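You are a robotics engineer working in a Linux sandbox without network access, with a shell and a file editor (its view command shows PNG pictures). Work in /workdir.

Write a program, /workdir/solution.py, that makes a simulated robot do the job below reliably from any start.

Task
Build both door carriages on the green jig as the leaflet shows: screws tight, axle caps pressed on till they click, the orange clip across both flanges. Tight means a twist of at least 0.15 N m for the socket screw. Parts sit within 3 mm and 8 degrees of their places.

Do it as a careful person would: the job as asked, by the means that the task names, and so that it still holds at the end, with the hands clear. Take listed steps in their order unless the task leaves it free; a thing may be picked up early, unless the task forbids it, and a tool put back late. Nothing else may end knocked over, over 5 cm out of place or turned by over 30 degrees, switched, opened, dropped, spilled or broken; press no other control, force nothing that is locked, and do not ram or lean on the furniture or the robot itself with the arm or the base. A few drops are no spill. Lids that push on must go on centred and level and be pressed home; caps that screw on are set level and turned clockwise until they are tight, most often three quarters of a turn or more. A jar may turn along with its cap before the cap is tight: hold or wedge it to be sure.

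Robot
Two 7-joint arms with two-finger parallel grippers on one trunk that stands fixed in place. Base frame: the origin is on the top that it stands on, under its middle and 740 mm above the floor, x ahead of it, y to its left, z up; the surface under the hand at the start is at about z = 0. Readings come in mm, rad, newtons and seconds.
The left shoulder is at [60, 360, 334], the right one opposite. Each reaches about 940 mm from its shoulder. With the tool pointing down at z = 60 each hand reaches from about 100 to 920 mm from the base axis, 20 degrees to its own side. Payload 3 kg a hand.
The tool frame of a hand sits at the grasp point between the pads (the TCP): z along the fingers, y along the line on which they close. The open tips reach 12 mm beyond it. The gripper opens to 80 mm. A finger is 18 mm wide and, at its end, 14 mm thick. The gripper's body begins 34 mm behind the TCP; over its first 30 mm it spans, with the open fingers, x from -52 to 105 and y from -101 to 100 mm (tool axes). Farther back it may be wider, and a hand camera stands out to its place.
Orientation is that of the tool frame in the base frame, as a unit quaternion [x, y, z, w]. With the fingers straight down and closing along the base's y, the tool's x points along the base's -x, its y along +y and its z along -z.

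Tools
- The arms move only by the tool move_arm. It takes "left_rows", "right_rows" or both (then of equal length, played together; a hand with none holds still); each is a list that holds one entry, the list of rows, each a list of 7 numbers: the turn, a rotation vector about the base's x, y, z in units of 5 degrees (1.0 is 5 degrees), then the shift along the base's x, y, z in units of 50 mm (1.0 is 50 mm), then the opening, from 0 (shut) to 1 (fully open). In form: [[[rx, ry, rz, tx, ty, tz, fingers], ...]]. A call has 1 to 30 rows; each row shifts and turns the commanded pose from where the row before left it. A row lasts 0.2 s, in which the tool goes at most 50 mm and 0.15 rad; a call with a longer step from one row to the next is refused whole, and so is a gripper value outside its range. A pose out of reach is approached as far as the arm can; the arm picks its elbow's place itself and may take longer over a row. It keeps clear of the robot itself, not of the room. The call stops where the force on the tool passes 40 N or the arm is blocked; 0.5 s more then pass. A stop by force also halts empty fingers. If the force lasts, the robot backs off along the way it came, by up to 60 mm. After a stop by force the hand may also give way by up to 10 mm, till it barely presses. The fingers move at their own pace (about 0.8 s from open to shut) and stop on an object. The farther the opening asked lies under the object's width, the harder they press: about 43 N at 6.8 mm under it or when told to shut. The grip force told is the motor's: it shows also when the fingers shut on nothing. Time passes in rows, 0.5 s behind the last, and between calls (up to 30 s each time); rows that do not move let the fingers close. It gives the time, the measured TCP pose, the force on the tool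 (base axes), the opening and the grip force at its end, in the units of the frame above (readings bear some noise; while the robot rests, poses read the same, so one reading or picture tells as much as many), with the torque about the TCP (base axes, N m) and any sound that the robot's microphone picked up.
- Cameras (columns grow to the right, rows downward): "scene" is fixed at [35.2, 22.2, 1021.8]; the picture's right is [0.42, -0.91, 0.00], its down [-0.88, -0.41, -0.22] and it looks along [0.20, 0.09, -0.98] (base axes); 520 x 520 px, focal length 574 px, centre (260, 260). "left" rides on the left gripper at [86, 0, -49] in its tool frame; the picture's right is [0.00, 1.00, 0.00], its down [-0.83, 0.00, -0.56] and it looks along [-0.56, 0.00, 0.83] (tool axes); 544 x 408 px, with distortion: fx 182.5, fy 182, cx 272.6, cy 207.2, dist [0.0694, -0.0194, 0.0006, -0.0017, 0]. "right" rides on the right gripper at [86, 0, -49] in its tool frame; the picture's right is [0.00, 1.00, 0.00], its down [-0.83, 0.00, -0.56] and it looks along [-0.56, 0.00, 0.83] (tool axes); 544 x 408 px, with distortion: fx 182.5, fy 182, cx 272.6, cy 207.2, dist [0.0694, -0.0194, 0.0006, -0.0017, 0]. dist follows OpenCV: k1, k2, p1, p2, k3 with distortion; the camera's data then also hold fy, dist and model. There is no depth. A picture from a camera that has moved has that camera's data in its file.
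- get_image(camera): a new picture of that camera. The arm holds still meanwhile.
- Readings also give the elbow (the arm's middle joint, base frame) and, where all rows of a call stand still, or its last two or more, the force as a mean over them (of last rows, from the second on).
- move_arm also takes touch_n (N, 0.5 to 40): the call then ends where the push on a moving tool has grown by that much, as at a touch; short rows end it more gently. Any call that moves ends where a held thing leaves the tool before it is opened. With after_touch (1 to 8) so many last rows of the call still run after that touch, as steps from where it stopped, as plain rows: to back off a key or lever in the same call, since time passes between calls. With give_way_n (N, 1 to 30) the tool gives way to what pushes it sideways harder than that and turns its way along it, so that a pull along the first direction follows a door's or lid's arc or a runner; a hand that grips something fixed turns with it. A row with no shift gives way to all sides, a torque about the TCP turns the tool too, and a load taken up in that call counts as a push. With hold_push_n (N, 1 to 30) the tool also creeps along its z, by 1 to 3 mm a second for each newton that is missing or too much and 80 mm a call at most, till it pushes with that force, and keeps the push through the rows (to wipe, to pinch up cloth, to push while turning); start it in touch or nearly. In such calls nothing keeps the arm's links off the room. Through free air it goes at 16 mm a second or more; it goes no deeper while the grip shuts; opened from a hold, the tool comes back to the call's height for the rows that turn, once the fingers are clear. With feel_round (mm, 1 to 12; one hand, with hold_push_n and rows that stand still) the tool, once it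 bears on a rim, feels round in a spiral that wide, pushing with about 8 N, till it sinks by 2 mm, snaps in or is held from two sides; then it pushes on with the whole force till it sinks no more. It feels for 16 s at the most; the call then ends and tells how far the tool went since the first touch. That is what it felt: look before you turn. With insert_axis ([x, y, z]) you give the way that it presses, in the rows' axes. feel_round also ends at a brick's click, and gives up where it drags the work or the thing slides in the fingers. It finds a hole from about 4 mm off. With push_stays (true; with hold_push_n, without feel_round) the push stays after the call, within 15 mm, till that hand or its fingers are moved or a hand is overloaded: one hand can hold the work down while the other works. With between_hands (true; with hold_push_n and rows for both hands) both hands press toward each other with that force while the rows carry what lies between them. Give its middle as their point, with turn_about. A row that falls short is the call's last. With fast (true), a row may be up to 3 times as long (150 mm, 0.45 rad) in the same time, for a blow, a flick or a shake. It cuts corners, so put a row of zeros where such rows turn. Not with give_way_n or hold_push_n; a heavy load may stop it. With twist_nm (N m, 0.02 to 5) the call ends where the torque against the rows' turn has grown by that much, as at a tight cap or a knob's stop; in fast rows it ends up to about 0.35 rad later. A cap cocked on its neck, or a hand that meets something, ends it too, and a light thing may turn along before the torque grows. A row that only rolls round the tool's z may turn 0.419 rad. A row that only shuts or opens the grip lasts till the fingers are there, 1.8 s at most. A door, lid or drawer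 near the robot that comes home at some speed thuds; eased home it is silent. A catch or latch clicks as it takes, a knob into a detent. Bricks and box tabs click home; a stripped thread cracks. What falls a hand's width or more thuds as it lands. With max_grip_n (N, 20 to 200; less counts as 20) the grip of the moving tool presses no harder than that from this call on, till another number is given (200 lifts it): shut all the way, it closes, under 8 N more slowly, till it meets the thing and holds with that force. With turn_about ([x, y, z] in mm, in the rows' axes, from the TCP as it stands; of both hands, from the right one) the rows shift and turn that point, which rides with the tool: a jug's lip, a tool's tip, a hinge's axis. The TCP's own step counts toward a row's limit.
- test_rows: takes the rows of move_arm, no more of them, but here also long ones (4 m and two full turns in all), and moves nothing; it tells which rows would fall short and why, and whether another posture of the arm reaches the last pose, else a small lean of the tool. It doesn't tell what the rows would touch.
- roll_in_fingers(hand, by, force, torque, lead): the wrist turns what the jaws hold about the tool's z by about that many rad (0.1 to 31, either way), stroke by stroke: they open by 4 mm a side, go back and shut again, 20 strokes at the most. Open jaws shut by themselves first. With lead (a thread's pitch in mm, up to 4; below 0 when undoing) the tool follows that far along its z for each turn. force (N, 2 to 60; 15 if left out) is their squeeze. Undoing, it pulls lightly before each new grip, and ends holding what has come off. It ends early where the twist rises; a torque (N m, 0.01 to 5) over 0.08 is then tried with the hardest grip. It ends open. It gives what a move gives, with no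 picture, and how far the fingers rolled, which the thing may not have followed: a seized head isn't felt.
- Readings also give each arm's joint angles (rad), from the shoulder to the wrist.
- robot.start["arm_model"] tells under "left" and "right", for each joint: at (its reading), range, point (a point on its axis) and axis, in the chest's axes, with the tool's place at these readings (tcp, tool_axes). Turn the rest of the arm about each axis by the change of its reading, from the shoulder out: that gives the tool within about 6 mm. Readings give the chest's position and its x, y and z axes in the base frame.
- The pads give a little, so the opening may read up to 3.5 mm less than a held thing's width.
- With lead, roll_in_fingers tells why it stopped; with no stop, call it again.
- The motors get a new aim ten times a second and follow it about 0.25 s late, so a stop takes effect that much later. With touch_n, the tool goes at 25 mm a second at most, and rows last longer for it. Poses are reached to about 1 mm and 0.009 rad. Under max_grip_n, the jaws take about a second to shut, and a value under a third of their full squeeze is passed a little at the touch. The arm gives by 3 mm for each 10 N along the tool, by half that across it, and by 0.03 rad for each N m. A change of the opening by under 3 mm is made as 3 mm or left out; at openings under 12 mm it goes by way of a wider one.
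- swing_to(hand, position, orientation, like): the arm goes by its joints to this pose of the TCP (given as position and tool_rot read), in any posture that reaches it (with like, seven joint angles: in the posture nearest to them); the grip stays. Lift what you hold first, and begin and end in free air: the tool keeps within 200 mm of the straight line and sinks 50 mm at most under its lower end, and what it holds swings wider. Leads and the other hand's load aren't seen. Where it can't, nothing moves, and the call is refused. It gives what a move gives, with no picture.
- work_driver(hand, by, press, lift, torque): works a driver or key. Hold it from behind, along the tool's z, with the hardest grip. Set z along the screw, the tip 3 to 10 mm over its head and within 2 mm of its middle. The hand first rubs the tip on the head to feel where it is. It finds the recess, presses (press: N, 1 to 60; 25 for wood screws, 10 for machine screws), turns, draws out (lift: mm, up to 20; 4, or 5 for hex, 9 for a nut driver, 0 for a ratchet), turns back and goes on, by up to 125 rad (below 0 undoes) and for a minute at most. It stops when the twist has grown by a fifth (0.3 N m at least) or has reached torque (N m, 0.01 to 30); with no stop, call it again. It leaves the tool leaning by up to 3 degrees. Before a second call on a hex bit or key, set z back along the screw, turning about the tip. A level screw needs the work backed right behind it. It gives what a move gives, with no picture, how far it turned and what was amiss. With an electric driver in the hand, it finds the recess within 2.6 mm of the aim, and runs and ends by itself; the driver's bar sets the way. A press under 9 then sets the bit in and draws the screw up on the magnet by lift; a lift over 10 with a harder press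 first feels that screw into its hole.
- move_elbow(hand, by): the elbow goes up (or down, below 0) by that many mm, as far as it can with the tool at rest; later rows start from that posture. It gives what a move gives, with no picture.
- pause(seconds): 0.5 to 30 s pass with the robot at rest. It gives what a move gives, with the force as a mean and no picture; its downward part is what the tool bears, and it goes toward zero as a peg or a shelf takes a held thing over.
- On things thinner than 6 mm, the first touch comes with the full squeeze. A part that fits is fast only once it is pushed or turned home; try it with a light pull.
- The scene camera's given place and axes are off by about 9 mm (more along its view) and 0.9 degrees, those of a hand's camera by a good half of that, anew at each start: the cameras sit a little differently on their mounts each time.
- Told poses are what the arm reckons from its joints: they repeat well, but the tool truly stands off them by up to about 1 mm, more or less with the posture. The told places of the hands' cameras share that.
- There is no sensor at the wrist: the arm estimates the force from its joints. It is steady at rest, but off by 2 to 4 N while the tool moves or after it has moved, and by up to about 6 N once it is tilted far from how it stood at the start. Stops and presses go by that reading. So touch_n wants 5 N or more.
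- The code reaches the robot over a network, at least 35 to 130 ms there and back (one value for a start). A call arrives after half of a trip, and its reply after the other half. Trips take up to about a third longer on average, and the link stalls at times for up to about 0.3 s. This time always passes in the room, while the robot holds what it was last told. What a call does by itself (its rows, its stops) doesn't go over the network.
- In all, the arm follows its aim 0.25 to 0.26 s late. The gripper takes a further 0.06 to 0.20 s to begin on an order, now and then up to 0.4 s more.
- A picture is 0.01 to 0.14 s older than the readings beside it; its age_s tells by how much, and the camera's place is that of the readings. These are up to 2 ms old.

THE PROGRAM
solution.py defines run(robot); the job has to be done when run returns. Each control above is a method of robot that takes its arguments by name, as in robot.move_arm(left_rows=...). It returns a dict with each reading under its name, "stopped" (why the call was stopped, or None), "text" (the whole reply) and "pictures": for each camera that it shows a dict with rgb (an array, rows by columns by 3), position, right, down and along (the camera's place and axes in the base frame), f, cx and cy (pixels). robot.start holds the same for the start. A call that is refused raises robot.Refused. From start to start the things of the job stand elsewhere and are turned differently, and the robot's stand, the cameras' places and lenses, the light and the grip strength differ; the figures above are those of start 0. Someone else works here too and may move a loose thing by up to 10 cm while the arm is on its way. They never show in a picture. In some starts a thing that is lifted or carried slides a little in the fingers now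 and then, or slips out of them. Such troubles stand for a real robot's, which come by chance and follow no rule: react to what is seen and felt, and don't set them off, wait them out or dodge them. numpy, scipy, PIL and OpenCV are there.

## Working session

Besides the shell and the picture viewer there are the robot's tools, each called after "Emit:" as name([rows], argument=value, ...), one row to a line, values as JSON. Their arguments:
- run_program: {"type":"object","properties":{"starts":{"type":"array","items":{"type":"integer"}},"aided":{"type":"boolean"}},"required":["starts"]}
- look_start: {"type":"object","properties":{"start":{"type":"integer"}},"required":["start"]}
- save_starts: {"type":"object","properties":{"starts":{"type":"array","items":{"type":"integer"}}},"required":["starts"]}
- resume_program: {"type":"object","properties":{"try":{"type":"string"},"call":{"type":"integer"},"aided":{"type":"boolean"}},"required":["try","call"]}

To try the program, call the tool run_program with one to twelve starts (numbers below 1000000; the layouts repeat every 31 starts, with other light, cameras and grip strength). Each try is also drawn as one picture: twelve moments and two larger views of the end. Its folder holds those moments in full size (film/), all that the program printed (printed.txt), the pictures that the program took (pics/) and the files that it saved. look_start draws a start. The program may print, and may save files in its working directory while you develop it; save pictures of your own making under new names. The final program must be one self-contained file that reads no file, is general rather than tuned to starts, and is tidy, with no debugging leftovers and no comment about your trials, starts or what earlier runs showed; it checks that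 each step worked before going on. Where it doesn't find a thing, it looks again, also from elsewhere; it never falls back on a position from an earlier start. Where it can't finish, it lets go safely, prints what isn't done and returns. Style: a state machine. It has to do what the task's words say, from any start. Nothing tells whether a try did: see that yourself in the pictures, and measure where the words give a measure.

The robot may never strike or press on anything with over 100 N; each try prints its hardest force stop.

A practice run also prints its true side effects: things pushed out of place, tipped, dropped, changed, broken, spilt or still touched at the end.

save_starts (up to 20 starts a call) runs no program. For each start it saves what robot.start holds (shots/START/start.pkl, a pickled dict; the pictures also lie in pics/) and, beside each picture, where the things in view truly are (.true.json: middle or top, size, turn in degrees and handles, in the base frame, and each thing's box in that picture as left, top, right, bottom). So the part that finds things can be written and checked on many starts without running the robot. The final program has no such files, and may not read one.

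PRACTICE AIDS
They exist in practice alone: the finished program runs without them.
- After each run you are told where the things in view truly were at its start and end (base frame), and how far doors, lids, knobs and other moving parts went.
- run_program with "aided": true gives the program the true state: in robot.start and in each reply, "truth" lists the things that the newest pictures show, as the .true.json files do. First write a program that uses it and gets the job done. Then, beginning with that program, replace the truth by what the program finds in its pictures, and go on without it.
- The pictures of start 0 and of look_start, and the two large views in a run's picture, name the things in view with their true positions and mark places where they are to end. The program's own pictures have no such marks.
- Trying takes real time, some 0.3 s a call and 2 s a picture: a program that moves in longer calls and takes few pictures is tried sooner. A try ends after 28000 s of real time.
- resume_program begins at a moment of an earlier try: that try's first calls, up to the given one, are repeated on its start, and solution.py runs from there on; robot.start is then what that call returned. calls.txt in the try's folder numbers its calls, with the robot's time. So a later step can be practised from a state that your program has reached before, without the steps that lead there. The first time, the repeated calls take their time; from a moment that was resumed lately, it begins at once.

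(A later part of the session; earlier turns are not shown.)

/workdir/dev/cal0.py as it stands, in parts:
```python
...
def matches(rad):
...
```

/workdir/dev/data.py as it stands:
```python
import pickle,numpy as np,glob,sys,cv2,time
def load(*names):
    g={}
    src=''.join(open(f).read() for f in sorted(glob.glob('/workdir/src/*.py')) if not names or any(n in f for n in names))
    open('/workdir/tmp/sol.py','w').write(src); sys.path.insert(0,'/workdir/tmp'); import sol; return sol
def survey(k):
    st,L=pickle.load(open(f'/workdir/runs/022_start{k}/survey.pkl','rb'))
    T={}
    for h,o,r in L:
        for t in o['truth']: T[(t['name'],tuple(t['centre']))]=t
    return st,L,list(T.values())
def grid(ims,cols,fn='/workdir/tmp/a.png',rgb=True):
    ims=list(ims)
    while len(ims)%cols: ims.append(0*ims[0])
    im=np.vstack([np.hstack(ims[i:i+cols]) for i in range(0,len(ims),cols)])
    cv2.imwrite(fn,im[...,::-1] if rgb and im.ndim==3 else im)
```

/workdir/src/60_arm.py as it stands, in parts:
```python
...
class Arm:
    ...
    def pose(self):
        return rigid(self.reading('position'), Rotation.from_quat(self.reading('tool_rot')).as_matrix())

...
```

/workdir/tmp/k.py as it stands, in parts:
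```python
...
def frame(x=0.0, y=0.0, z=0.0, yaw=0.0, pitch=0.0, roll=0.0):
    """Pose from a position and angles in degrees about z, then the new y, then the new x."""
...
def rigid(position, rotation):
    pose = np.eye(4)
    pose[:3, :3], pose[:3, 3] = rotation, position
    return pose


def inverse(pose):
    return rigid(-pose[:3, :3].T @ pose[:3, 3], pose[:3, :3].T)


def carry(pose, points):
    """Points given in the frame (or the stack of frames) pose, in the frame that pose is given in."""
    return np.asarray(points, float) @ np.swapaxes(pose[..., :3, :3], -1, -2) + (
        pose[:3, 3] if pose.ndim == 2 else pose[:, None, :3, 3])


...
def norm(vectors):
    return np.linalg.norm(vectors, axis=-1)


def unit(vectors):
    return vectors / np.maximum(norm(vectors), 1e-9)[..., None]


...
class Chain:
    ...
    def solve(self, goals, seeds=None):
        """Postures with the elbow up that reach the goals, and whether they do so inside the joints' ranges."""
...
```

View /workdir/tmp/a.png

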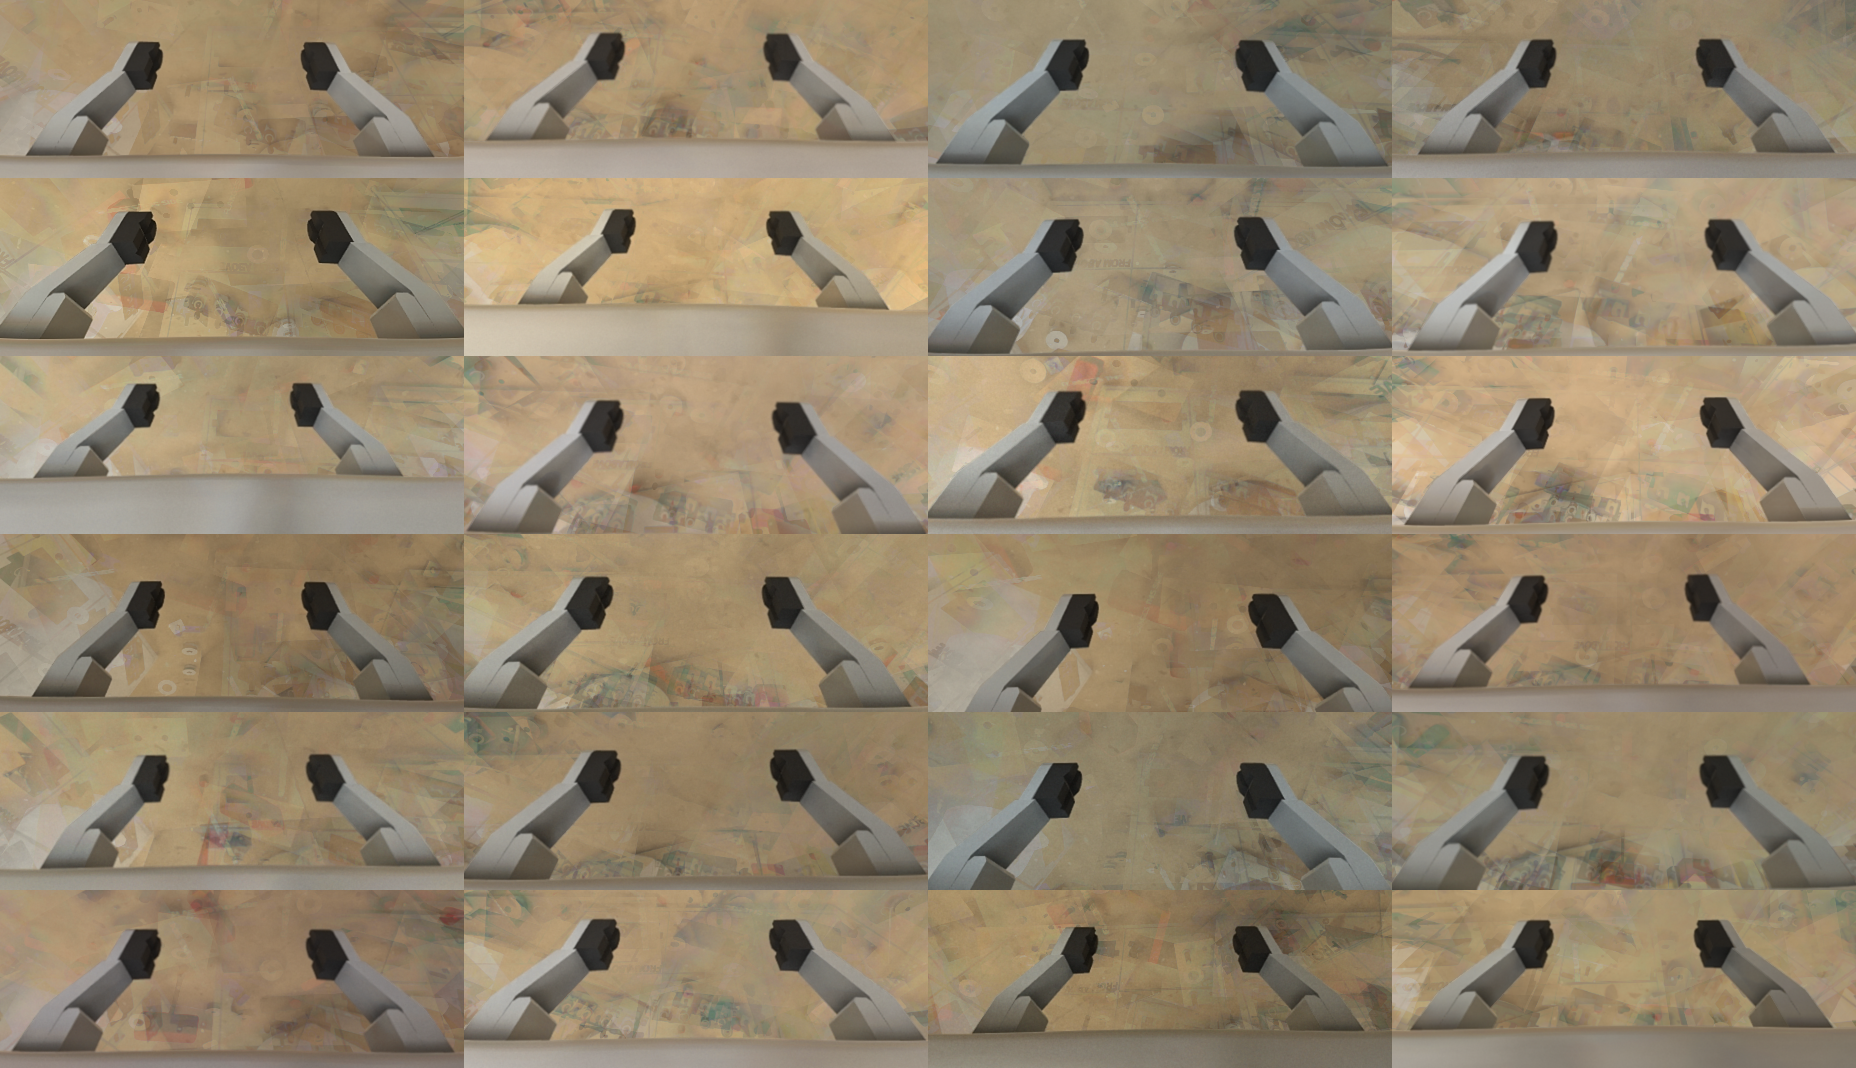

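```bash
cd /workdir; cat > src/30_camera.py <<'EOF'

# --------------------------------------------------------------------------------------------- cameras

PAD = np.array([2.0, 47.0, 3.0])                # middle of the dark pad of a fully open finger, in the tool frame
MOUNT_PLAY = np.array([6, 6, 9, 0.012, 0.012, 0.012])      # how far a camera may sit off its told place and axes


class Camera:
    """What has been learnt about one hand camera."""

    def __init__(self):
        self.offset = np.zeros(6)               # shift and turn from the told pose, in the camera's axes
        self.tint = None                        # log(red / green) and log(green / blue) of the bare table

    def learn_tint(self, views):
        spots = np.array([(x, y, 0) for x in range(80, 480, 8) for y in range(-440, 440, 8)], float)
        colours = [view.sample(view.rgb, spots[view.shows(spots)]) for view in views]
        logs = np.log(np.vstack(colours) + 1.0)
        self.tint = np.median(logs[:, :2] - logs[:, 1:], 0)

    def calibrate(self, views):
        """Finds the camera's true mount from the finger pads and from flecks of the table seen in several views."""
        pads = find_pads(views)
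        self.adjust(views, pads, np.empty((0, 6)))
        self.learn_tint(views)
        for reach in (14, 5):
            self.adjust(views, pads, match_flecks(views, reach))

    def adjust(self, views, pads, matches):
        told = np.array([view.told for view in views])
        ends = [(told[matches[:, k].astype(int)], views[0].rays(matches[:, 2 + 2 * k:4 + 2 * k])) for k in (0, 1)]
        pads_told = carry(inverse(told[0]) @ views[0].tool, [PAD * [1, -1, 1], PAD])
        pad_rays = views[0].rays(pads)[:, :2]

        def misfit(offset):
            mount = rigid(offset[:3], Rotation.from_rotvec(offset[3:]).as_matrix())
            spots = []
            for poses, rays in ends:
                poses = poses @ mount
                ways = np.einsum('nij,nj->ni', poses[:, :3, :3], rays)
                spots.append(poses[:, :2, 3] - ways[:, :2] * poses[:, 2:3, 3] / ways[:, 2:])
            seen = carry(inverse(mount), pads_told)
            return np.r_[(spots[0] - spots[1]).ravel(), PADW * (seen[:, :2] / seen[:, 2:] - pad_rays).ravel(),
                         0.3 * offset / MOUNT_PLAY]

        self.offset = least_squares(misfit, self.offset, loss='soft_l1', f_scale=0.4, x_scale=MOUNT_PLAY).x
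        self.offset = (r:=least_squares(misfit, self.offset, loss='cauchy', f_scale=0.6, x_scale=MOUNT_PLAY)).x
        self.dbg=(len(matches),np.median(np.abs(r.fun)).round(2),r.fun[-10:-6].round(2))
        for view in views:
            view.remount()

PADW=100
class View:
    """One picture of a hand camera, with the pose of the tool that took it."""

    def __init__(self, camera, picture, tool, opening):
        self.camera, self.rgb, self.tool, self.opening = camera, np.asarray(picture['rgb']), tool, opening
        axes = np.array([picture['right'], picture['down'], picture['along']], float).T
        self.told = rigid(picture['position'], Rotation.from_matrix(axes).as_matrix())
        self.lens = np.array([[picture['f'], 0, picture['cx']], [0, picture['fy'], picture['cy']], [0, 0, 1.0]])
        self.distortion = np.array(picture['dist'], float)
        self.size = np.array(self.rgb.shape[1::-1])
        self.remount()

    def remount(self):
        offset = self.camera.offset
        self.pose = self.told @ rigid(offset[:3], Rotation.from_rotvec(offset[3:]).as_matrix())
        self.eye = self.pose[:3, 3]

    def depth(self, points):
        return (points - self.eye) @ self.pose[:3, 2]

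    def project(self, points):
        """Column and row of points in the base frame; points far outside the view land outside the picture."""
        local = (points - self.eye) @ self.pose[:3, :3]
        depth = np.maximum(local[..., 2], norm(local[..., :2]) / 2.2 + 1e-6)
        x, y = local[..., 0] / depth, local[..., 1] / depth
        k1, k2, p1, p2, k3 = self.distortion
        square = x * x + y * y
        swell = 1 + square * (k1 + square * (k2 + square * k3))
        bent = np.stack([x * swell + 2 * p1 * x * y + p2 * (square + 2 * x * x),
                         y * swell + 2 * p2 * x * y + p1 * (square + 2 * y * y)], -1)
        return bent * self.lens.diagonal()[:2] + self.lens[:2, 2]

    def rays(self, pixels):
        """Directions of pixels in the camera's axes."""
        pixels = np.asarray(pixels, float).reshape(-1, 1, 2)
        if not len(pixels):
            return np.empty((0, 3))
        flat = cv2.undistortPointsIter(pixels, self.lens, self.distortion, None, None, (3, 40, 1e-6))[:, 0]
        return np.c_[flat, np.ones(len(flat))]

    def land(self, pixels, height):
        """Where the rays of pixels come down to a height."""
        ways = self.rays(pixels) @ self.pose[:3, :3].T
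        return self.eye + ways * (height - self.eye[2]) / np.minimum(ways[:, 2:], -1e-3)

    def sample(self, image, points):
        columns, rows = np.clip(np.round(self.project(points)), 0, self.size - 1).astype(int).T
        return image[rows, columns]

    def shows(self, points):
        """Which points lie inside the picture and are not behind the gripper."""
        return self.sample(self.clear_of_hand(), points) > 0

    def clear_of_hand(self):
        mask = np.zeros(self.rgb.shape[:2], np.uint8)
        mask[3:-3, 3:-3] = 1
        mask[340:]=0
        cv2.fillPoly(mask,[np.array([[140,250],[220,250],[220,330],[175,408],[25,408]]),np.array([[325,250],[405,250],[520,408],[370,408],[325,330]])],0)
        return mask


def find_pads(views):
    """Middles of the two dark finger pads, which keep their place in all views of the open gripper."""
    grey = np.median([view.rgb.max(2) for view in views], 0)
    found = []
    for side in (-1, 1):
        column, row = views[0].project(carry(views[0].tool, PAD * [1, side, 1])).astype(int)
        window = grey[row - 50:row + 45, column - 50:column + 50]
        level = (np.percentile(window, 3) + 0.45 * np.median(window)) / 1.45
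        _, _, stats, middles = cv2.connectedComponentsWithStats((window < level).astype(np.uint8))
        found.append(middles[1 + np.argmax(stats[1:, cv2.CC_STAT_AREA])] + [column - 50, row - 50])
    return np.array(found)


def flatten(view, corner, size):
    """The table as seen from straight above, a pixel per mm: its fine grain, and where that is seen well."""
    spots = np.dstack([*(np.indices(size, np.float32) + np.float32(corner)[:, None, None]), np.zeros(size, np.float32)])
    pixels = view.project(spots[::4, ::4]).astype(np.float32)
    grid = np.indices(size[::-1], np.float32)[0]
    pixels = view.project(spots).astype(np.float32)
    logs = np.log(cv2.GaussianBlur(view.rgb, (0, 0), 2) + np.float32(1))
    bare = np.abs(logs[..., :2] - logs[..., 1:] - view.camera.tint).max(2) < 0.08
    usable = cv2.remap(view.clear_of_hand() & bare, pixels, None, cv2.INTER_NEAREST)
    usable &= view.depth(spots) ** 3 < view.eye[2] * 420 ** 2
    grey = cv2.remap(np.log(view.rgb.mean(2, np.float32) + 5), pixels, None, cv2.INTER_CUBIC)
    return (cv2.GaussianBlur(grey, (0, 0), 1.2) - cv2.GaussianBlur(grey, (0, 0), 5),
            cv2.erode(usable, np.ones((23, 23)), borderValue=0))


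def match_flecks(views, reach):
    """Rows of (view, other view, pixel in the one, pixel in the other) that show the same fleck of the table."""
    corner = np.array([0, int(np.mean([view.eye[1] for view in views])) - 480])
    flats = [flatten(view, corner, (600, 960)) for view in views]
    rows = []
    for first, (grain, usable) in enumerate(flats):
        flecks = cv2.goodFeaturesToTrack(grain, 70, 0.03, 14, mask=usable, blockSize=7)
        for y, x in ([] if flecks is None else flecks[:, 0].astype(int)):
            for second in range(first + 1, len(views)):
                half = 10 + reach
                area = flats[second][0][max(x - half, 0):x + half + 1, max(y - half, 0):y + half + 1]
                if not flats[second][1][x, y] or area.shape != (2 * half + 1, 2 * half + 1):
                    continue
                fit = cv2.matchTemplate(area, grain[x - 10:x + 11, y - 10:y + 11], cv2.TM_CCOEFF_NORMED)
                i, j = np.unravel_index(fit.argmax(), fit.shape)
                if fit[i, j] > 0.8 and 0 < min(i, j) and max(i, j) < 2 * reach:
                    shift = [i + peak(*fit[i - 1:i + 2, j]) - reach, j + peak(*fit[i, j - 1:j + 2]) - reach, 0]
                    spot = np.r_[corner + [x, y], 0.0]
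                    rows.append([first, second, *views[first].project(spot), *views[second].project(spot + shift)])
    return np.array(rows).reshape(-1, 6)


def peak(before, top, after):
    """Where the top of a parabola through three values lies, from the middle one."""
    return 0.5 * (before - after) / np.minimum(before - 2 * top + after, -1e-9)
EOF
cat >> dev/data.py <<'EOF'
def views_of(S,L,cams=None):
    cams=cams or {s:S.Camera() for s in('right','left')}
    V=[]
    for h,o,r in L:
        tool=S.rigid(r[h+'_position'],S.Rotation.from_quat(r[h+'_tool_rot']).as_matrix())
        v=S.View(cams[h],o['pictures'][h],tool,r[h+'_opening']); v.side=h; V.append(v)
    return cams,V
EOF
cat > tmp/t.py <<'EOF'
import sys; sys.path.insert(0,'/workdir/dev')
from data import *
S=load('10_','20_','30_'); np.set_printoptions(suppress=True,linewidth=200)
S.PADW=20
out={}
for k in range(12):
    st,L,T=survey(k); cams,V=views_of(S,L)
    for s,c in cams.items():
        t=time.time(); vs=[v for v in V if v.side==s]; c.calibrate(vs)
        print(k,s,(c.offset*[1,1,1,57.3,57.3,57.3]).round(2),c.dbg,round(time.time()-t,1))
        out[k,s]=(c.offset,c.tint,S.find_pads(vs))
pickle.dump(out,open('tmp/cal.pkl','wb'))
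EOF
python3 tmp/t.py
```

```text
0 right [ 1.69 -3.57 -5.86 -0.18 -0.32 -0.25] (248, np.float64(0.28), array([-0.61, -0.27,  0.32, -0.23])) 2.3
0 left [ 1.42  2.4  -6.34  0.26  0.12 -0.44] (422, np.float64(0.2), array([-0.38, -0.4 ,  0.4 , -0.37])) 2.3
1 right [ 0.34  0.27 -0.45 -0.12 -0.43 -0.14] (295, np.float64(0.22), array([-0.44, -0.57,  0.45, -0.56])) 2.3
1 left [ 0.01 -0.95 -4.93  0.09 -0.19  0.29] (534, np.float64(0.25), array([-0.34, -0.51,  0.56, -0.5 ])) 2.5
2 right [ 2.22  4.59  2.74 -0.12 -0.51  0.32] (230, np.float64(0.3), array([-0.39, -0.53,  0.45, -0.52])) 2.2
2 left [ -1.05   1.12 -12.62   0.24  -0.57  -0.47] (479, np.float64(0.29), array([-0.39, -0.45,  0.43, -0.4 ])) 2.5
3 right [ 2.15  0.59  2.82 -0.44 -0.18  0.55] (230, np.float64(0.25), array([-0.41, -0.55,  0.47, -0.5 ])) 2.3
3 left [-2.49 -0.6   0.07  0.09 -0.02  0.55] (484, np.float64(0.21), array([-0.31, -0.47,  0.55, -0.42])) 2.3
4 right [  4.77   3.18 -15.86  -0.01   0.12   0.  ] (193, np.float64(0.18), array([-0.49, -0.54,  0.3 , -0.54])) 2.3
4 left [-0.16 -2.67  1.35 -0.49 -0.1  -0.62] (430, np.float64(0.28), array([-0.78, -0.65,  0.08, -0.66])) 2.4
5 right [-0.09  3.77  1.93  0.07  0.29 -0.07] (169, np.float64(0.29), array([-0.44, -0.52,  0.41, -0.47])) 2.5
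5 left [-1.58 -0.98 -0.85 -0.04  0.36  0.05] (507, np.float64(0.21), array([-0.33, -0.42,  0.5 , -0.41])) 2.4
6 right [ 1.01 -6.5  -7.56 -0.29 -0.56 -0.05] (213, np.float64(0.22), array([-0.26, -0.47,  0.55, -0.43])) 2.2
6 left [ 4.21 -0.5   1.26  0.01  0.24 -0.1 ] (341, np.float64(0.22), array([-0.17, -0.25,  0.84, -0.25])) 2.2
7 right [-5.79 -8.29  1.09  0.33 -0.22  0.19] (251, np.float64(0.18), array([-0.68, -0.28,  0.3 , -0.25])) 2.1
7 left [ 5.06 -2.57 -7.66  0.03  0.14  0.29] (441, np.float64(0.17), array([-0.68, -0.56,  0.13, -0.58])) 2.3
8 right [-2.16 -3.64 -7.89 -0.01 -0.08  0.34] (386, np.float64(0.19), array([-0.36, -0.42,  0.37, -0.37])) 2.5
8 left [0.84 2.15 1.32 0.14 0.25 0.19] (339, np.float64(0.21), array([-0.42, -0.34,  0.42, -0.34])) 2.4
9 right [ 2.11 -3.43  4.48 -0.03 -0.46 -0.09] (217, np.float64(0.26), array([-0.47, -0.41,  0.36, -0.34])) 2.5
9 left [-0.55 -1.1   2.15 -0.13  0.61 -0.1 ] (400, np.float64(0.22), array([-0.47, -0.28,  0.34, -0.27])) 2.3
10 right [ 0.18 -0.32 -1.47 -0.31 -0.18 -0.18] (130, np.float64(0.2), array([-0.59, -0.56,  0.25, -0.48])) 2.2
10 left [ 0.94  6.01  1.79 -0.07  0.16 -0.29] (293, np.float64(0.2), array([-0.66, -0.52,  0.28, -0.53])) 2.1
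11 right [-2.1  -0.63 -9.44  0.24  0.01  0.14] (172, np.float64(0.25), array([-0.45, -0.36,  0.34, -0.33])) 2.1
11 left [ 0.15  4.46 -4.41  0.21  0.36 -0.09] (663, np.float64(0.17), array([-0.42, -0.31,  0.38, -0.31])) 2.2
```

```bash
cd /workdir; cat > tmp/t.py <<'EOF'
import sys; sys.path.insert(0,'/workdir/dev')
from data import *
S=load('10_','20_','30_'); np.set_printoptions(suppress=True,linewidth=200)
out=pickle.load(open('tmp/cal.pkl','rb')); O=[];D=[];ims=[]
for k in range(12):
    st,L,T=survey(k); cams,V=views_of(S,L)
    for s,c in cams.items():
        c.offset,c.tint,pads=out[k,s]; vs=[v for v in V if v.side==s]; v=vs[0]; v.remount()
        M=S.inverse(v.tool)@v.pose; d=v.rays(pads)@M[:3,:3].T
        for j,sg in enumerate((-1,1)):
            O.append(M[:3,3]*[1,sg,1]); D.append(S.unit(d[j])*[1,sg,1])
O=np.array(O);D=np.array(D)
P=O+D*((3-O[:,2])/D[:,2])[:,None]; print(P.mean(0),P.std(0)); print(P[:,:2].reshape(-1,4).round(2))
A=np.eye(3)-D[:,:,None]*D[:,None]; print(np.linalg.solve(A.sum(0),np.einsum('nij,nj->i',A,O)))
EOF
python3 tmp/t.py
```

```text
[-1.64453446 46.04147856  3.        ] [0.93102223 0.73666095 0.        ]
[[-0.32 44.67  0.05 45.97]
 [-1.25 46.04 -1.09 45.89]
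 [-2.58 46.28 -2.53 46.25]
 [-2.25 46.52 -2.18 45.46]
 [-2.03 46.52 -1.9  46.15]
 [-1.8  45.86 -1.47 45.73]
 [-2.42 46.59 -1.94 46.04]
 [-1.79 46.64 -1.34 45.52]
 [-2.56 45.72 -2.54 46.46]
 [-3.33 45.01 -3.44 48.29]
 [-1.93 46.21 -1.54 46.21]
 [-1.43 46.41 -1.31 45.66]
 [-2.27 46.87 -1.91 45.34]
 [-0.01 46.87  0.01 43.78]
 [-3.28 45.35 -2.92 47.36]
 [-2.84 45.1  -2.95 47.5 ]
 [-1.7  46.16 -1.18 46.04]
 [-0.68 45.94 -0.67 45.88]
 [-1.37 46.01 -0.75 46.26]
 [-0.27 45.6  -0.15 46.11]
 [-2.55 45.55 -1.97 47.  ]
 [-1.85 45.2  -1.9  46.85]
 [-1.04 45.51 -0.81 46.06]
 [-0.48 45.71 -0.48 45.86]]
[ 0.88038839 44.74054705  1.49047176]
```

```bash
cd /workdir; python3 - <<'EOF'
s=open('src/30_camera.py').read()
s=s.replace("PAD = np.array([2.0, 47.0, 3.0]) ","PAD = np.array([-1.6, 46.0, 3.0])")
s=s.replace("MOUNT_PLAY = np.array([6, 6, 9, 0.012, 0.012, 0.012])","MOUNT_PLAY = np.array([6, 6, 9, 0.008, 0.008, 0.008, 0.8])")
s=s.replace("self.offset = np.zeros(6) ","self.offset = np.zeros(7) ").replace("offset[3:]","offset[3:6]")
s=s.replace("poses[:, 2:3, 3] / ways","(poses[:, 2:3, 3] + offset[6]) / ways").replace("r.fun[-10:-6]","r.fun[-11:-7]")
open('src/30_camera.py','w').write(s)
EOF
cat > tmp/t.py <<'EOF'
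import sys; sys.path.insert(0,'/workdir/dev')
from data import *
S=load('10_','20_','30_'); np.set_printoptions(suppress=True,linewidth=200)
out={}
for k in range(12):
    st,L,T=survey(k); cams,V=views_of(S,L)
    for s,c in cams.items():
        S.PADW=400
        t=time.time(); vs=[v for v in V if v.side==s]; c.calibrate(vs)
        print(k,s,(c.offset*[1,1,1,57.3,57.3,57.3,1]).round(2),c.dbg,round(time.time()-t,1))
        out[k,s]=(c.offset,c.tint,S.find_pads(vs))
pickle.dump(out,open('tmp/cal.pkl','wb'))
EOF
python3 tmp/t.py
```

```text
0 right [ 1.71 -2.83 -6.59 -0.09 -0.32 -0.25 -0.91] (252, np.float64(0.29), array([-2.74, -0.76, -2.85,  0.11])) 2.0
0 left [ 1.38  2.6  -6.59  0.28  0.12 -0.43 -0.28] (391, np.float64(0.2), array([ 1.2 , -0.15, -0.31,  0.18])) 2.0
1 right [ 0.38  0.04 -0.2  -0.14 -0.43 -0.14  0.27] (264, np.float64(0.22), array([-0.59, -1.08,  0.46, -0.99])) 2.0
1 left [ 0.01 -0.54 -5.55  0.12 -0.19  0.29 -0.71] (528, np.float64(0.26), array([ 2.57, -4.12,  1.67, -3.97])) 2.1
2 right [ 2.25  4.44  2.95 -0.14 -0.52  0.32  0.24] (232, np.float64(0.31), array([ 1.17, -0.15,  0.06,  0.19])) 1.9
2 left [ -1.03   1.35 -13.07   0.25  -0.57  -0.47  -0.5 ] (496, np.float64(0.29), array([-0.04, -1.93,  0.06, -1.16])) 2.2
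3 right [ 2.19  0.56  2.86 -0.44 -0.18  0.55  0.02] (232, np.float64(0.25), array([ 1.27, -1.84,  0.18, -0.67])) 2.3
3 left [-2.52 -0.13 -0.66  0.14 -0.02  0.55 -0.8 ] (490, np.float64(0.21), array([ 4.03, -3.61,  0.22, -2.58])) 2.3
4 right [  4.77   2.76 -15.48  -0.06   0.12  -0.01   0.48] (193, np.float64(0.19), array([-2.76, -0.47, -0.45, -0.4 ])) 2.3
4 left [-0.24 -2.24  0.34 -0.47 -0.09 -0.62 -1.07] (416, np.float64(0.28), array([-3.89, -7.96, -9.43, -8.34])) 2.3
5 right [-0.08  3.8   1.92  0.07  0.29 -0.07 -0.03] (174, np.float64(0.31), array([ 0.44, -1.  , -1.03,  0.08])) 2.4
5 left [-1.59 -0.66 -1.38 -0.02  0.36  0.05 -0.57] (507, np.float64(0.2), array([ 3.05, -1.89,  0.04, -1.56])) 2.4
6 right [ 1.05 -6.7  -7.29 -0.31 -0.56 -0.05  0.29] (211, np.float64(0.22), array([ 2.11, -0.28,  3.31,  0.57])) 2.3
6 left [ 4.23 -0.67  1.6  -0.    0.24 -0.11  0.34] (343, np.float64(0.23), array([5.14, 5.38, 8.59, 5.47])) 2.4
7 right [-5.81 -8.3   1.19  0.33 -0.21  0.19  0.09] (254, np.float64(0.18), array([-4.97, -0.11, -3.7 ,  0.62])) 2.3
7 left [ 5.06 -2.74 -7.45  0.01  0.14  0.29  0.2 ] (443, np.float64(0.18), array([-5.46, -1.89, -4.47, -2.13])) 2.4
8 right [-2.13 -3.7  -7.79 -0.02 -0.09  0.34  0.12] (414, np.float64(0.19), array([ 0.31,  0.17, -0.48,  1.36])) 2.4
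8 left [ 0.82  2.49  0.92  0.17  0.25  0.19 -0.45] (345, np.float64(0.23), array([ 1.82,  0.32, -1.41,  0.33])) 2.2
9 right [ 2.15 -3.34  4.39 -0.01 -0.46 -0.09 -0.12] (221, np.float64(0.26), array([ 0.37,  0.03, -2.69,  1.56])) 2.2
9 left [-0.56 -1.06  2.11 -0.12  0.61 -0.1  -0.03] (394, np.float64(0.22), array([ 0.01,  3.  , -2.39,  3.27])) 2.3
10 right [ 0.09 -0.69 -1.12 -0.35 -0.17 -0.18  0.45] (130, np.float64(0.24), array([-3.37, -0.36, -2.83,  1.08])) 2.2
10 left [ 0.93  5.92  1.84 -0.08  0.16 -0.29  0.04] (294, np.float64(0.19), array([-4.01, -0.3 , -3.27, -0.42])) 2.2
11 right [-2.18 -0.7  -9.23  0.25  0.03  0.15  0.27] (165, np.float64(0.26), array([-1.55,  2.04, -0.41,  2.49])) 2.4
11 left [ 0.17  4.91 -4.97  0.25  0.35 -0.09 -0.65] (663, np.float64(0.17), array([ 0.97,  0.41, -1.71,  0.39])) 2.3
```

```bash
cd /workdir; cat > tmp/t.py <<'EOF'
import sys; sys.path.insert(0,'/workdir/dev')
from data import *
S=load('10_','20_','30_'); np.set_printoptions(suppress=True,linewidth=200)
from scipy.optimize import least_squares
out=pickle.load(open('tmp/cal.pkl','rb'))
for k in range(12):
    st,L,T=survey(k); cams,V=views_of(S,L)
    for s,c in cams.items():
        c.offset,c.tint,pads=out[k,s]; vs=[v for v in V if v.side==s]
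        for v in vs: v.remount()
        M=S.match_flecks(vs,5); told=np.array([v.told for v in vs]); v=vs[0]; K0=v.lens.copy(); D0=v.distortion.copy()
        pt=S.carry(S.inverse(told[0])@v.tool,[S.PAD*[1,-1,1],S.PAD])
        def f(x,w=20):
            v.lens=K0.copy(); v.lens[0,0]*=1+x[7]/100; v.lens[1,1]*=1+x[7]/100; v.lens[:2,2]+=x[8:10]; v.distortion=D0+[x[10]/100,x[11]/100,0,0,0]
            mount=S.rigid(x[:3],S.Rotation.from_rotvec(x[3:6]/100).as_matrix()); sp=[]
            for j in (0,1):
                P=told[M[:,j].astype(int)]@mount; d=np.einsum('nij,nj->ni',P[:,:3,:3],v.rays(M[:,2+2*j:4+2*j])); sp.append(P[:,:2,3]-d[:,:2]*(P[:,2:3,3]+x[6])/d[:,2:])
            q=S.carry(S.inverse(mount),pt)
            return np.r_[(sp[0]-sp[1]).ravel(),w*(q[:,:2]/q[:,2:]-v.rays(pads)[:,:2]).ravel(),0.3*x[6]]
        x0=np.r_[c.offset*[1,1,1,100,100,100,1],0,0,0,0,0]
        r=least_squares(f,x0,loss='cauchy',f_scale=0.6,diff_step=None)
        print(k,s[0],K0[0,0],K0[0,2],r.x.round(2),np.median(np.abs(f(x0))).round(2),np.median(np.abs(r.fun)).round(2),'pads mm',f(x0,100)[-5:-1].round(1),f(r.x,100)[-5:-1].round(1))
EOF
python3 tmp/t.py
```

```text
0 r 182.5 272.6 [ 2.18 -3.8  -7.08 -0.1  -0.53 -0.41 -0.09  0.47  0.49 -0.69  0.09 -0.  ] 0.28 0.24 pads mm [-0.7 -0.2 -0.7  0. ] [-0.9  0.5 -0.9  0.7]
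0 l 182.5 272.6 [ 1.47  2.07 -6.52  0.5   0.22 -0.76 -0.24 -0.01  0.07 -0.43  0.02 -0.01] 0.2 0.19 pads mm [ 0.3 -0.1 -0.1  0. ] [ 0.2  0.3 -0.1  0.4]
1 r 182.5 272.6 [-0.29 -0.04 -0.41 -0.26 -0.75 -0.24  0.28  0.08 -0.49 -0.05  0.03 -0.02] 0.23 0.21 pads mm [-0.1 -0.3  0.1 -0.2] [ 0.4 -0.3  0.5 -0.2]
1 l 182.5 272.6 [-0.63 -0.56 -5.48  0.26 -0.34  0.51 -0.74 -0.09 -0.54 -0.13  0.1  -0.01] 0.26 0.25 pads mm [ 0.6 -1.   0.4 -1. ] [ 1.  -1.   0.8 -1. ]
2 r 182.5 272.6 [ 1.31  4.11  2.92 -0.24 -0.9   0.58  0.27 -0.01 -0.76 -0.23  0.15 -0.06] 0.31 0.3 pads mm [ 0.3 -0.   0.   0. ] [0.9 0.2 0.7 0.3]
2 l 182.5 272.6 [ -1.58   1.54 -13.62   0.47  -0.98  -0.82  -0.6    0.08  -0.36   0.03   0.1   -0.01] 0.29 0.27 pads mm [-0.  -0.5  0.  -0.3] [ 0.5 -0.8  0.2 -0.6]
3 r 182.5 272.6 [ 1.84  0.13  2.21 -0.78 -0.32  0.97  0.11  0.35 -0.27 -0.34 -0.01 -0.02] 0.24 0.22 pads mm [ 0.3 -0.5  0.1 -0.2] [ 0.8 -0.4  0.1 -0. ]
3 l 182.5 272.6 [-3.02 -1.12 -1.3   0.13 -0.02  0.95 -0.08  0.54 -0.43 -0.37  0.06 -0.05] 0.21 0.18 pads mm [ 1.  -0.9  0.1 -0.6] [ 1.4 -0.2  0.3  0. ]
4 r 182.5 272.6 [  4.29   3.05 -15.5   -0.04   0.18   0.01   0.03  -0.17  -0.45  -0.08   0.04  -0.04] 0.19 0.18 pads mm [-0.7 -0.1 -0.1 -0.1] [-0.3 -0.4  0.1 -0.4]
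4 l 182.5 272.6 [-0.99 -2.16  0.08 -0.8  -0.15 -1.08 -1.08 -0.02 -0.56 -0.01  0.21 -0.07] 0.28 0.28 pads mm [-1.  -2.  -2.4 -2.1] [-0.4 -2.2 -1.9 -2.2]
5 r 182.5 272.6 [ 0.14  3.71  1.97  0.22  0.5  -0.11 -0.37 -0.15  0.2  -0.42 -0.1   0.09] 0.31 0.29 pads mm [ 0.1 -0.2 -0.3  0. ] [ 0.  -0.3 -0.4 -0. ]
5 l 182.5 272.6 [-1.53 -0.89 -1.62 -0.03  0.63  0.09 -0.54  0.12  0.05 -0.19 -0.   -0.  ] 0.2 0.2 pads mm [ 0.8 -0.5  0.  -0.4] [ 0.8 -0.4 -0.1 -0.3]
6 r 182.5 272.6 [ 0.77 -6.72 -7.9  -0.54 -0.99 -0.09  0.4   0.22 -0.25  0.02  0.07 -0.01] 0.21 0.21 pads mm [ 0.5 -0.1  0.8  0.1] [ 0.9 -0.2  0.8 -0. ]
6 l 182.5 272.6 [ 3.55 -1.56  1.39 -0.02  0.42 -0.19  0.73  0.28 -0.51 -0.53 -0.07  0.02] 0.24 0.22 pads mm [1.3 1.3 2.1 1.4] [1.8 2.  2.6 2. ]
7 r 182.5 272.6 [-6.2  -8.98  1.15  0.55 -0.38  0.33  0.54  0.2  -0.33 -0.33 -0.03  0.01] 0.18 0.17 pads mm [-1.2 -0.9 -1.  -0.7] [-1.  -0.2 -0.6 -0. ]
7 l 182.5 272.6 [ 4.47 -3.24 -7.49  0.04  0.24  0.5   0.36  0.1  -0.49 -0.37 -0.02  0.01] 0.17 0.15 pads mm [-1.4 -0.5 -1.1 -0.5] [-1.  -0.1 -0.7 -0.2]
8 r 182.5 272.6 [-2.73 -4.61 -7.31 -0.03 -0.17  0.6   0.51  0.   -0.51 -0.59 -0.04  0.  ] 0.19 0.18 pads mm [ 0.1  0.  -0.1  0.3] [0.2 0.9 0.5 1.2]
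8 l 182.5 272.6 [ 0.34  1.81  1.41  0.27  0.44  0.33 -0.13 -0.01 -0.38 -0.36 -0.07  0.01] 0.23 0.22 pads mm [ 0.5  0.1 -0.4  0.1] [0.5 0.8 0.2 0.8]
9 r 182.5 272.6 [ 2.42 -1.9   4.69  0.08 -0.8  -0.17 -0.91 -0.34  0.22  0.72 -0.22  0.11] 0.26 0.27 pads mm [ 0.1  0.  -0.7  0.4] [-0.1 -1.1 -0.9 -0.8]
9 l 182.5 272.6 [-1.51 -1.58  2.96 -0.1   1.07 -0.16  0.09 -0.2  -0.73 -0.57 -0.13  0.06] 0.22 0.21 pads mm [ 0.   0.8 -0.6  0.8] [0.3 1.5 0.5 1.6]
10 r 182.5 272.6 [-0.13 -1.75 -0.48 -0.49 -0.34 -0.32  0.95  0.12 -0.28 -0.99 -0.19  0.05] 0.24 0.21 pads mm [-0.8 -0.1 -0.7  0.3] [-1.1  1.  -0.2  1.4]
10 l 182.5 272.6 [ 0.47  5.55  1.66 -0.11  0.26 -0.52  0.13  0.06 -0.43 -0.37  0.16 -0.07] 0.19 0.17 pads mm [-1.  -0.1 -0.8 -0.1] [-0.7  0.1 -0.6  0.1]
11 r 182.5 272.6 [-1.98 -1.64 -7.93  0.51  0.05  0.26  0.64 -0.2   0.17 -0.71 -0.2   0.05] 0.25 0.23 pads mm [-0.4  0.5 -0.1  0.6] [-1.   1.6  0.3  1.7]
11 l 182.5 272.6 [-0.71  4.38 -4.57  0.43  0.62 -0.16 -0.43 -0.07 -0.72 -0.3   0.03 -0.02] 0.17 0.15 pads mm [ 0.3  0.1 -0.4  0.1] [0.6 0.6 0.3 0.6]
```

```bash
cd /workdir; cat > src/30_camera.py <<'EOF'

# --------------------------------------------------------------------------------------------- cameras

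PAD = np.array([-1.6, 46.0, 3.0])               # middle of the dark pad of a fully open finger, in the tool frame
MOUNT_PLAY = np.array([6, 6, 9, 0.008, 0.008, 0.008])      # how far a camera may sit off its told place and axes
FINGER_PIECES = [np.array([(x * side, y, z) for x, y, z in piece for side in (-1, 1)], float) for piece in (
    [(9, 0, 12.7), (9, 11, 12.7), (9.5, 0, -7), (9.5, 15, -5)],
    [(7, 8, 12), (8, 14, 12), (9.5, 2, -7), (9.5, 18, -4)],
    [(9.5, 3, -7), (9.5, 18, -4), (11, 10, -24), (11, 26, -24)],
    [(11, 6, -23), (11, 26, -23), (11, 3, -36), (11, 27, -36)])]
BODY_EDGE = np.array([(x, y, z) for x, z in ((19, -33), (40, -50)) for y in np.linspace(-110, 110, 23)])


class Camera:
    """What has been learnt about one hand camera."""

    def __init__(self):
        self.offset = np.zeros(6)               # shift and turn from the told pose, in the camera's axes
        self.fingers = np.eye(4)                # where the fingers truly are in the told tool frame
        self.tint = None                        # log(red / green) and log(green / blue) of the bare table

    @property
    def mount(self):
        return mount_pose(self.offset)

    def calibrate(self, views):
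        """Finds the camera's true mount from the finger pads and from flecks of the table seen in several views."""
        pads = find_pads(views)
        self.adjust(views, pads, np.empty((0, 6)))
        spots = np.array([(x, y, 0) for x in range(80, 480, 8) for y in range(-440, 440, 8)], float)
        logs = np.log(np.vstack([view.sample(view.rgb, spots[view.shows(spots)]) for view in views]) + 1.0)
        self.tint = np.median(logs[:, :2] - logs[:, 1:], 0)
        for reach in (12, 4):
            self.adjust(views, pads, match_flecks(views, reach))

    def adjust(self, views, pads, matches):
        told, first = np.array([view.told for view in views]), views[0]
        ends = [(told[matches[:, k].astype(int)], first.rays(matches[:, 2 + 2 * k:4 + 2 * k])) for k in (0, 1)]
        tool = inverse(first.told) @ first.told_tool
        pad_rays = unit(first.rays(pads))

        def pads_off(offset):
            seen = carry(inverse(mount_pose(offset)) @ tool, [PAD * [1, -1, 1], PAD])
            return pad_rays * norm(seen)[:, None] - seen

        def misfit(offset):
            spots = []
            for poses, rays in ends:
                poses = poses @ mount_pose(offset)
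                ways = np.einsum('nij,nj->ni', poses[:, :3, :3], rays)
                spots.append(poses[:, :2, 3] - ways[:, :2] * poses[:, 2:3, 3] / ways[:, 2:])
            return np.r_[(spots[0] - spots[1]).ravel(), 0.4 * pads_off(offset).ravel(), 0.3 * offset / MOUNT_PLAY]

        for loss in ('soft_l1', 'cauchy'):
            self.offset = least_squares(misfit, self.offset, loss=loss, f_scale=0.5, x_scale=MOUNT_PLAY).x
        self.fingers = frame(*pads_off(self.offset).mean(0) @ (inverse(self.mount) @ tool)[:3, :3])
        for view in views:
            view.remount()


def mount_pose(offset):
    return rigid(offset[:3], Rotation.from_rotvec(offset[3:]).as_matrix())


class View:
    """One picture of a hand camera, with the pose of the tool that took it."""

    def __init__(self, camera, picture, told_tool, opening):
        self.camera, self.rgb, self.told_tool, self.opening = camera, np.asarray(picture['rgb']), told_tool, opening
        axes = np.array([picture['right'], picture['down'], picture['along']], float).T
        self.told = rigid(picture['position'], Rotation.from_matrix(axes).as_matrix())
        self.lens = np.array([[picture['f'], 0, picture['cx'] - 0.5], [0, picture['fy'], picture['cy'] - 0.5],
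                              [0, 0, 1.0]])
        self.distortion = np.array(picture['dist'], float)
        self.size = np.array(self.rgb.shape[1::-1])
        self.remount()

    def remount(self):
        self.pose, self.tool = self.told @ self.camera.mount, self.told_tool @ self.camera.fingers
        self.eye = self.pose[:3, 3]
        hand = np.zeros(self.rgb.shape[:2], np.uint8)
        for piece, side in itertools.product(FINGER_PIECES, (-1, 1)):
            self.paint(hand, carry(self.tool, (piece + [0, self.opening / 2, 0]) * [1, side, 1]))
        self.paint(hand, carry(self.tool, BODY_EDGE))
        hand[[0, -1]] = hand[:, [0, -1]] = 1
        self.open = 1 - cv2.dilate(hand, np.ones((5, 5)))          # 1 where the gripper does not hide the room

    def paint(self, mask, corners, value=1, origin=0):
        """Fills the outline of a convex body."""
        outline = cv2.convexHull(np.round((self.project(corners) - origin) * 8).astype(np.int32))
        cv2.fillConvexPoly(mask, outline, value, shift=3)

    def depth(self, points):
        return (points - self.eye) @ self.pose[:3, 2]

    def project(self, points):
        """Column and row of points in the base frame; points far outside the view land outside the picture."""
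        local = (points - self.eye) @ self.pose[:3, :3]
        depth = np.maximum(local[..., 2], np.hypot(local[..., 0], local[..., 1]) / 2.2 + 1e-6)
        x, y = local[..., 0] / depth, local[..., 1] / depth
        k1, k2, p1, p2, k3 = self.distortion
        square = x * x + y * y
        swell = 1 + square * (k1 + square * (k2 + square * k3))
        bent = np.stack([x * swell + 2 * p1 * x * y + p2 * (square + 2 * x * x),
                         y * swell + 2 * p2 * x * y + p1 * (square + 2 * y * y)], -1)
        return bent * self.lens.diagonal()[:2] + self.lens[:2, 2]

    def rays(self, pixels):
        """Directions of pixels in the camera's axes."""
        pixels = np.asarray(pixels, float).reshape(-1, 1, 2)
        if not len(pixels):
            return np.empty((0, 3))
        flat = cv2.undistortPointsIter(pixels, self.lens, self.distortion, None, None, (3, 40, 1e-6))[:, 0]
        return np.c_[flat, np.ones(len(flat))]

    def land(self, pixels, height):
        """Where the rays of pixels come down to a height."""
        ways = self.rays(pixels) @ self.pose[:3, :3].T
        return self.eye + ways * (height - self.eye[2]) / np.minimum(ways[:, 2:], -1e-3)

    def sample(self, image, points):
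        columns, rows = np.clip(np.round(self.project(points)), 0, self.size - 1).astype(int).T
        return image[rows, columns]

    def shows(self, points):
        """Which points lie inside the picture and are not behind the gripper."""
        return self.sample(self.open, points) > 0


def find_pads(views):
    """Middles of the two dark finger pads, which keep their place in all views of the open gripper."""
    grey = np.median([view.rgb.max(2) for view in views], 0)
    found = []
    for side in (-1, 1):
        column, row = views[0].project(carry(views[0].tool, PAD * [1, side, 1])).astype(int)
        window = grey[row - 50:row + 45, column - 50:column + 50]
        level = (np.percentile(window, 3) + 0.45 * np.median(window)) / 1.45
        _, _, stats, middles = cv2.connectedComponentsWithStats((window < level).astype(np.uint8))
        found.append(middles[1 + np.argmax(stats[1:, cv2.CC_STAT_AREA])] + [column - 50, row - 50])
    return np.array(found)


def flatten(view, spots):
    """The table at a grid of spots, as if seen from straight above: its fine grain, and where that shows well."""
    pixels = view.project(spots).astype(np.float32)
    logs = np.log(cv2.GaussianBlur(view.rgb, (0, 0), 2) + np.float32(1))
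    bare = np.abs(logs[..., :2] - logs[..., 1:] - view.camera.tint).max(2) < 0.08
    usable = cv2.remap(view.open & bare, pixels, None, cv2.INTER_NEAREST)
    usable &= view.depth(spots) < np.cbrt(view.eye[2] * 420 ** 2)
    grey = cv2.remap(np.log(view.rgb.mean(2, np.float32) + 5), pixels, None, cv2.INTER_CUBIC)
    return (cv2.GaussianBlur(grey, (0, 0), 1.2) - cv2.GaussianBlur(grey, (0, 0), 5),
            cv2.erode(usable, np.ones((23, 23)), borderValue=0))


def match_flecks(views, reach):
    """Rows of (view, other view, pixel in the one, pixel in the other) that show the same fleck of the table."""
    middle = np.mean([view.eye[1] for view in views])
    spots = np.dstack(np.meshgrid(np.arange(0.0, 580), np.arange(-440, 440) + middle, 0, indexing='ij'))
    flats = [flatten(view, spots) for view in views]
    half, rows = 10 + reach, []
    for first, (grain, usable) in enumerate(flats):
        flecks = cv2.goodFeaturesToTrack(grain, 70, 0.03, 14, mask=usable, blockSize=7)
        for j, i in ([] if flecks is None else flecks[:, 0].astype(int)):
            for second in range(first + 1, len(views)):
                area = flats[second][0][max(i - half, 0):i + half + 1, max(j - half, 0):j + half + 1]
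                if not flats[second][1][i, j] or area.shape != (2 * half + 1, 2 * half + 1):
                    continue
                fit = cv2.matchTemplate(area, grain[i - 10:i + 11, j - 10:j + 11], cv2.TM_CCOEFF_NORMED)
                a, b = np.unravel_index(fit.argmax(), fit.shape)
                if fit[a, b] > 0.8 and min(a, b) > 0 and max(a, b) < 2 * reach:
                    shift = [a + peak(*fit[a - 1:a + 2, b]) - reach, b + peak(*fit[a, b - 1:b + 2]) - reach, 0]
                    rows.append([first, second, *views[first].project(spots[i, j]),
                                 *views[second].project(spots[i, j] + shift)])
    return np.array(rows).reshape(-1, 6)


def peak(before, top, after):
    """Where the top of a parabola through three values lies, from the middle one."""
    return 0.5 * (before - after) / np.minimum(before - 2 * top + after, -1e-9)
EOF
cat > tmp/t.py <<'EOF'
import sys; sys.path.insert(0,'/workdir/dev')
from data import *
S=load('10_','20_','30_'); np.set_printoptions(suppress=True,linewidth=200)
out={}; O=[];D=[]
for k in range(12):
    st,L,T=survey(k); cams,V=views_of(S,L)
    for s,c in cams.items():
        t=time.time(); vs=[v for v in V if v.side==s]; c.calibrate(vs)
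        O.append(c.fingers[:3,3]); out[k,s]=dict(c.__dict__)
O=np.array(O); print(O.mean(0),O.std(0),np.abs(O).max(0),time.time()-t)
pickle.dump(out,open('tmp/cal.pkl','wb'))
EOF
python3 tmp/t.py
cat >> dev/data.py <<'EOF'
def calibrated(S,k):
    st,L,T=survey(k); out=pickle.load(open('/workdir/tmp/cal.pkl','rb'))
    cams={s:S.Camera() for s in('right','left')}
    for s,c in cams.items(): c.__dict__.update(out[k,s])
    return st,views_of(S,L,cams)[1],T
EOF
cat > tmp/t2.py <<'EOF'
import sys; sys.path.insert(0,'/workdir/dev')
from data import *
S=load('10_','20_','30_'); ims=[]
for k,s in((4,'right'),(3,'right'),(7,'right'),(10,'left')):
    st,V,T=calibrated(S,k); vs=[v for v in V if v.side==s]
    A=np.median([v.rgb for v in vs],0).astype(np.uint8); A=cv2.resize(A,None,fx=3,fy=3,interpolation=cv2.INTER_CUBIC)
    m=cv2.resize(vs[0].open,None,fx=3,fy=3,interpolation=cv2.INTER_NEAREST); cs,_=cv2.findContours(m,cv2.RETR_LIST,cv2.CHAIN_APPROX_NONE); cv2.drawContours(A,cs,-1,(0,255,0),1)
    ims.append(A[720:,:840])
grid(ims,2)
EOF
python3 tmp/t2.py
```

```text
[ 0.17980884 -0.18757822  0.26201656] [0.2666509  0.55738078 0.37494418] [0.64764484 1.66989704 0.96054366] 1.883420467376709
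```

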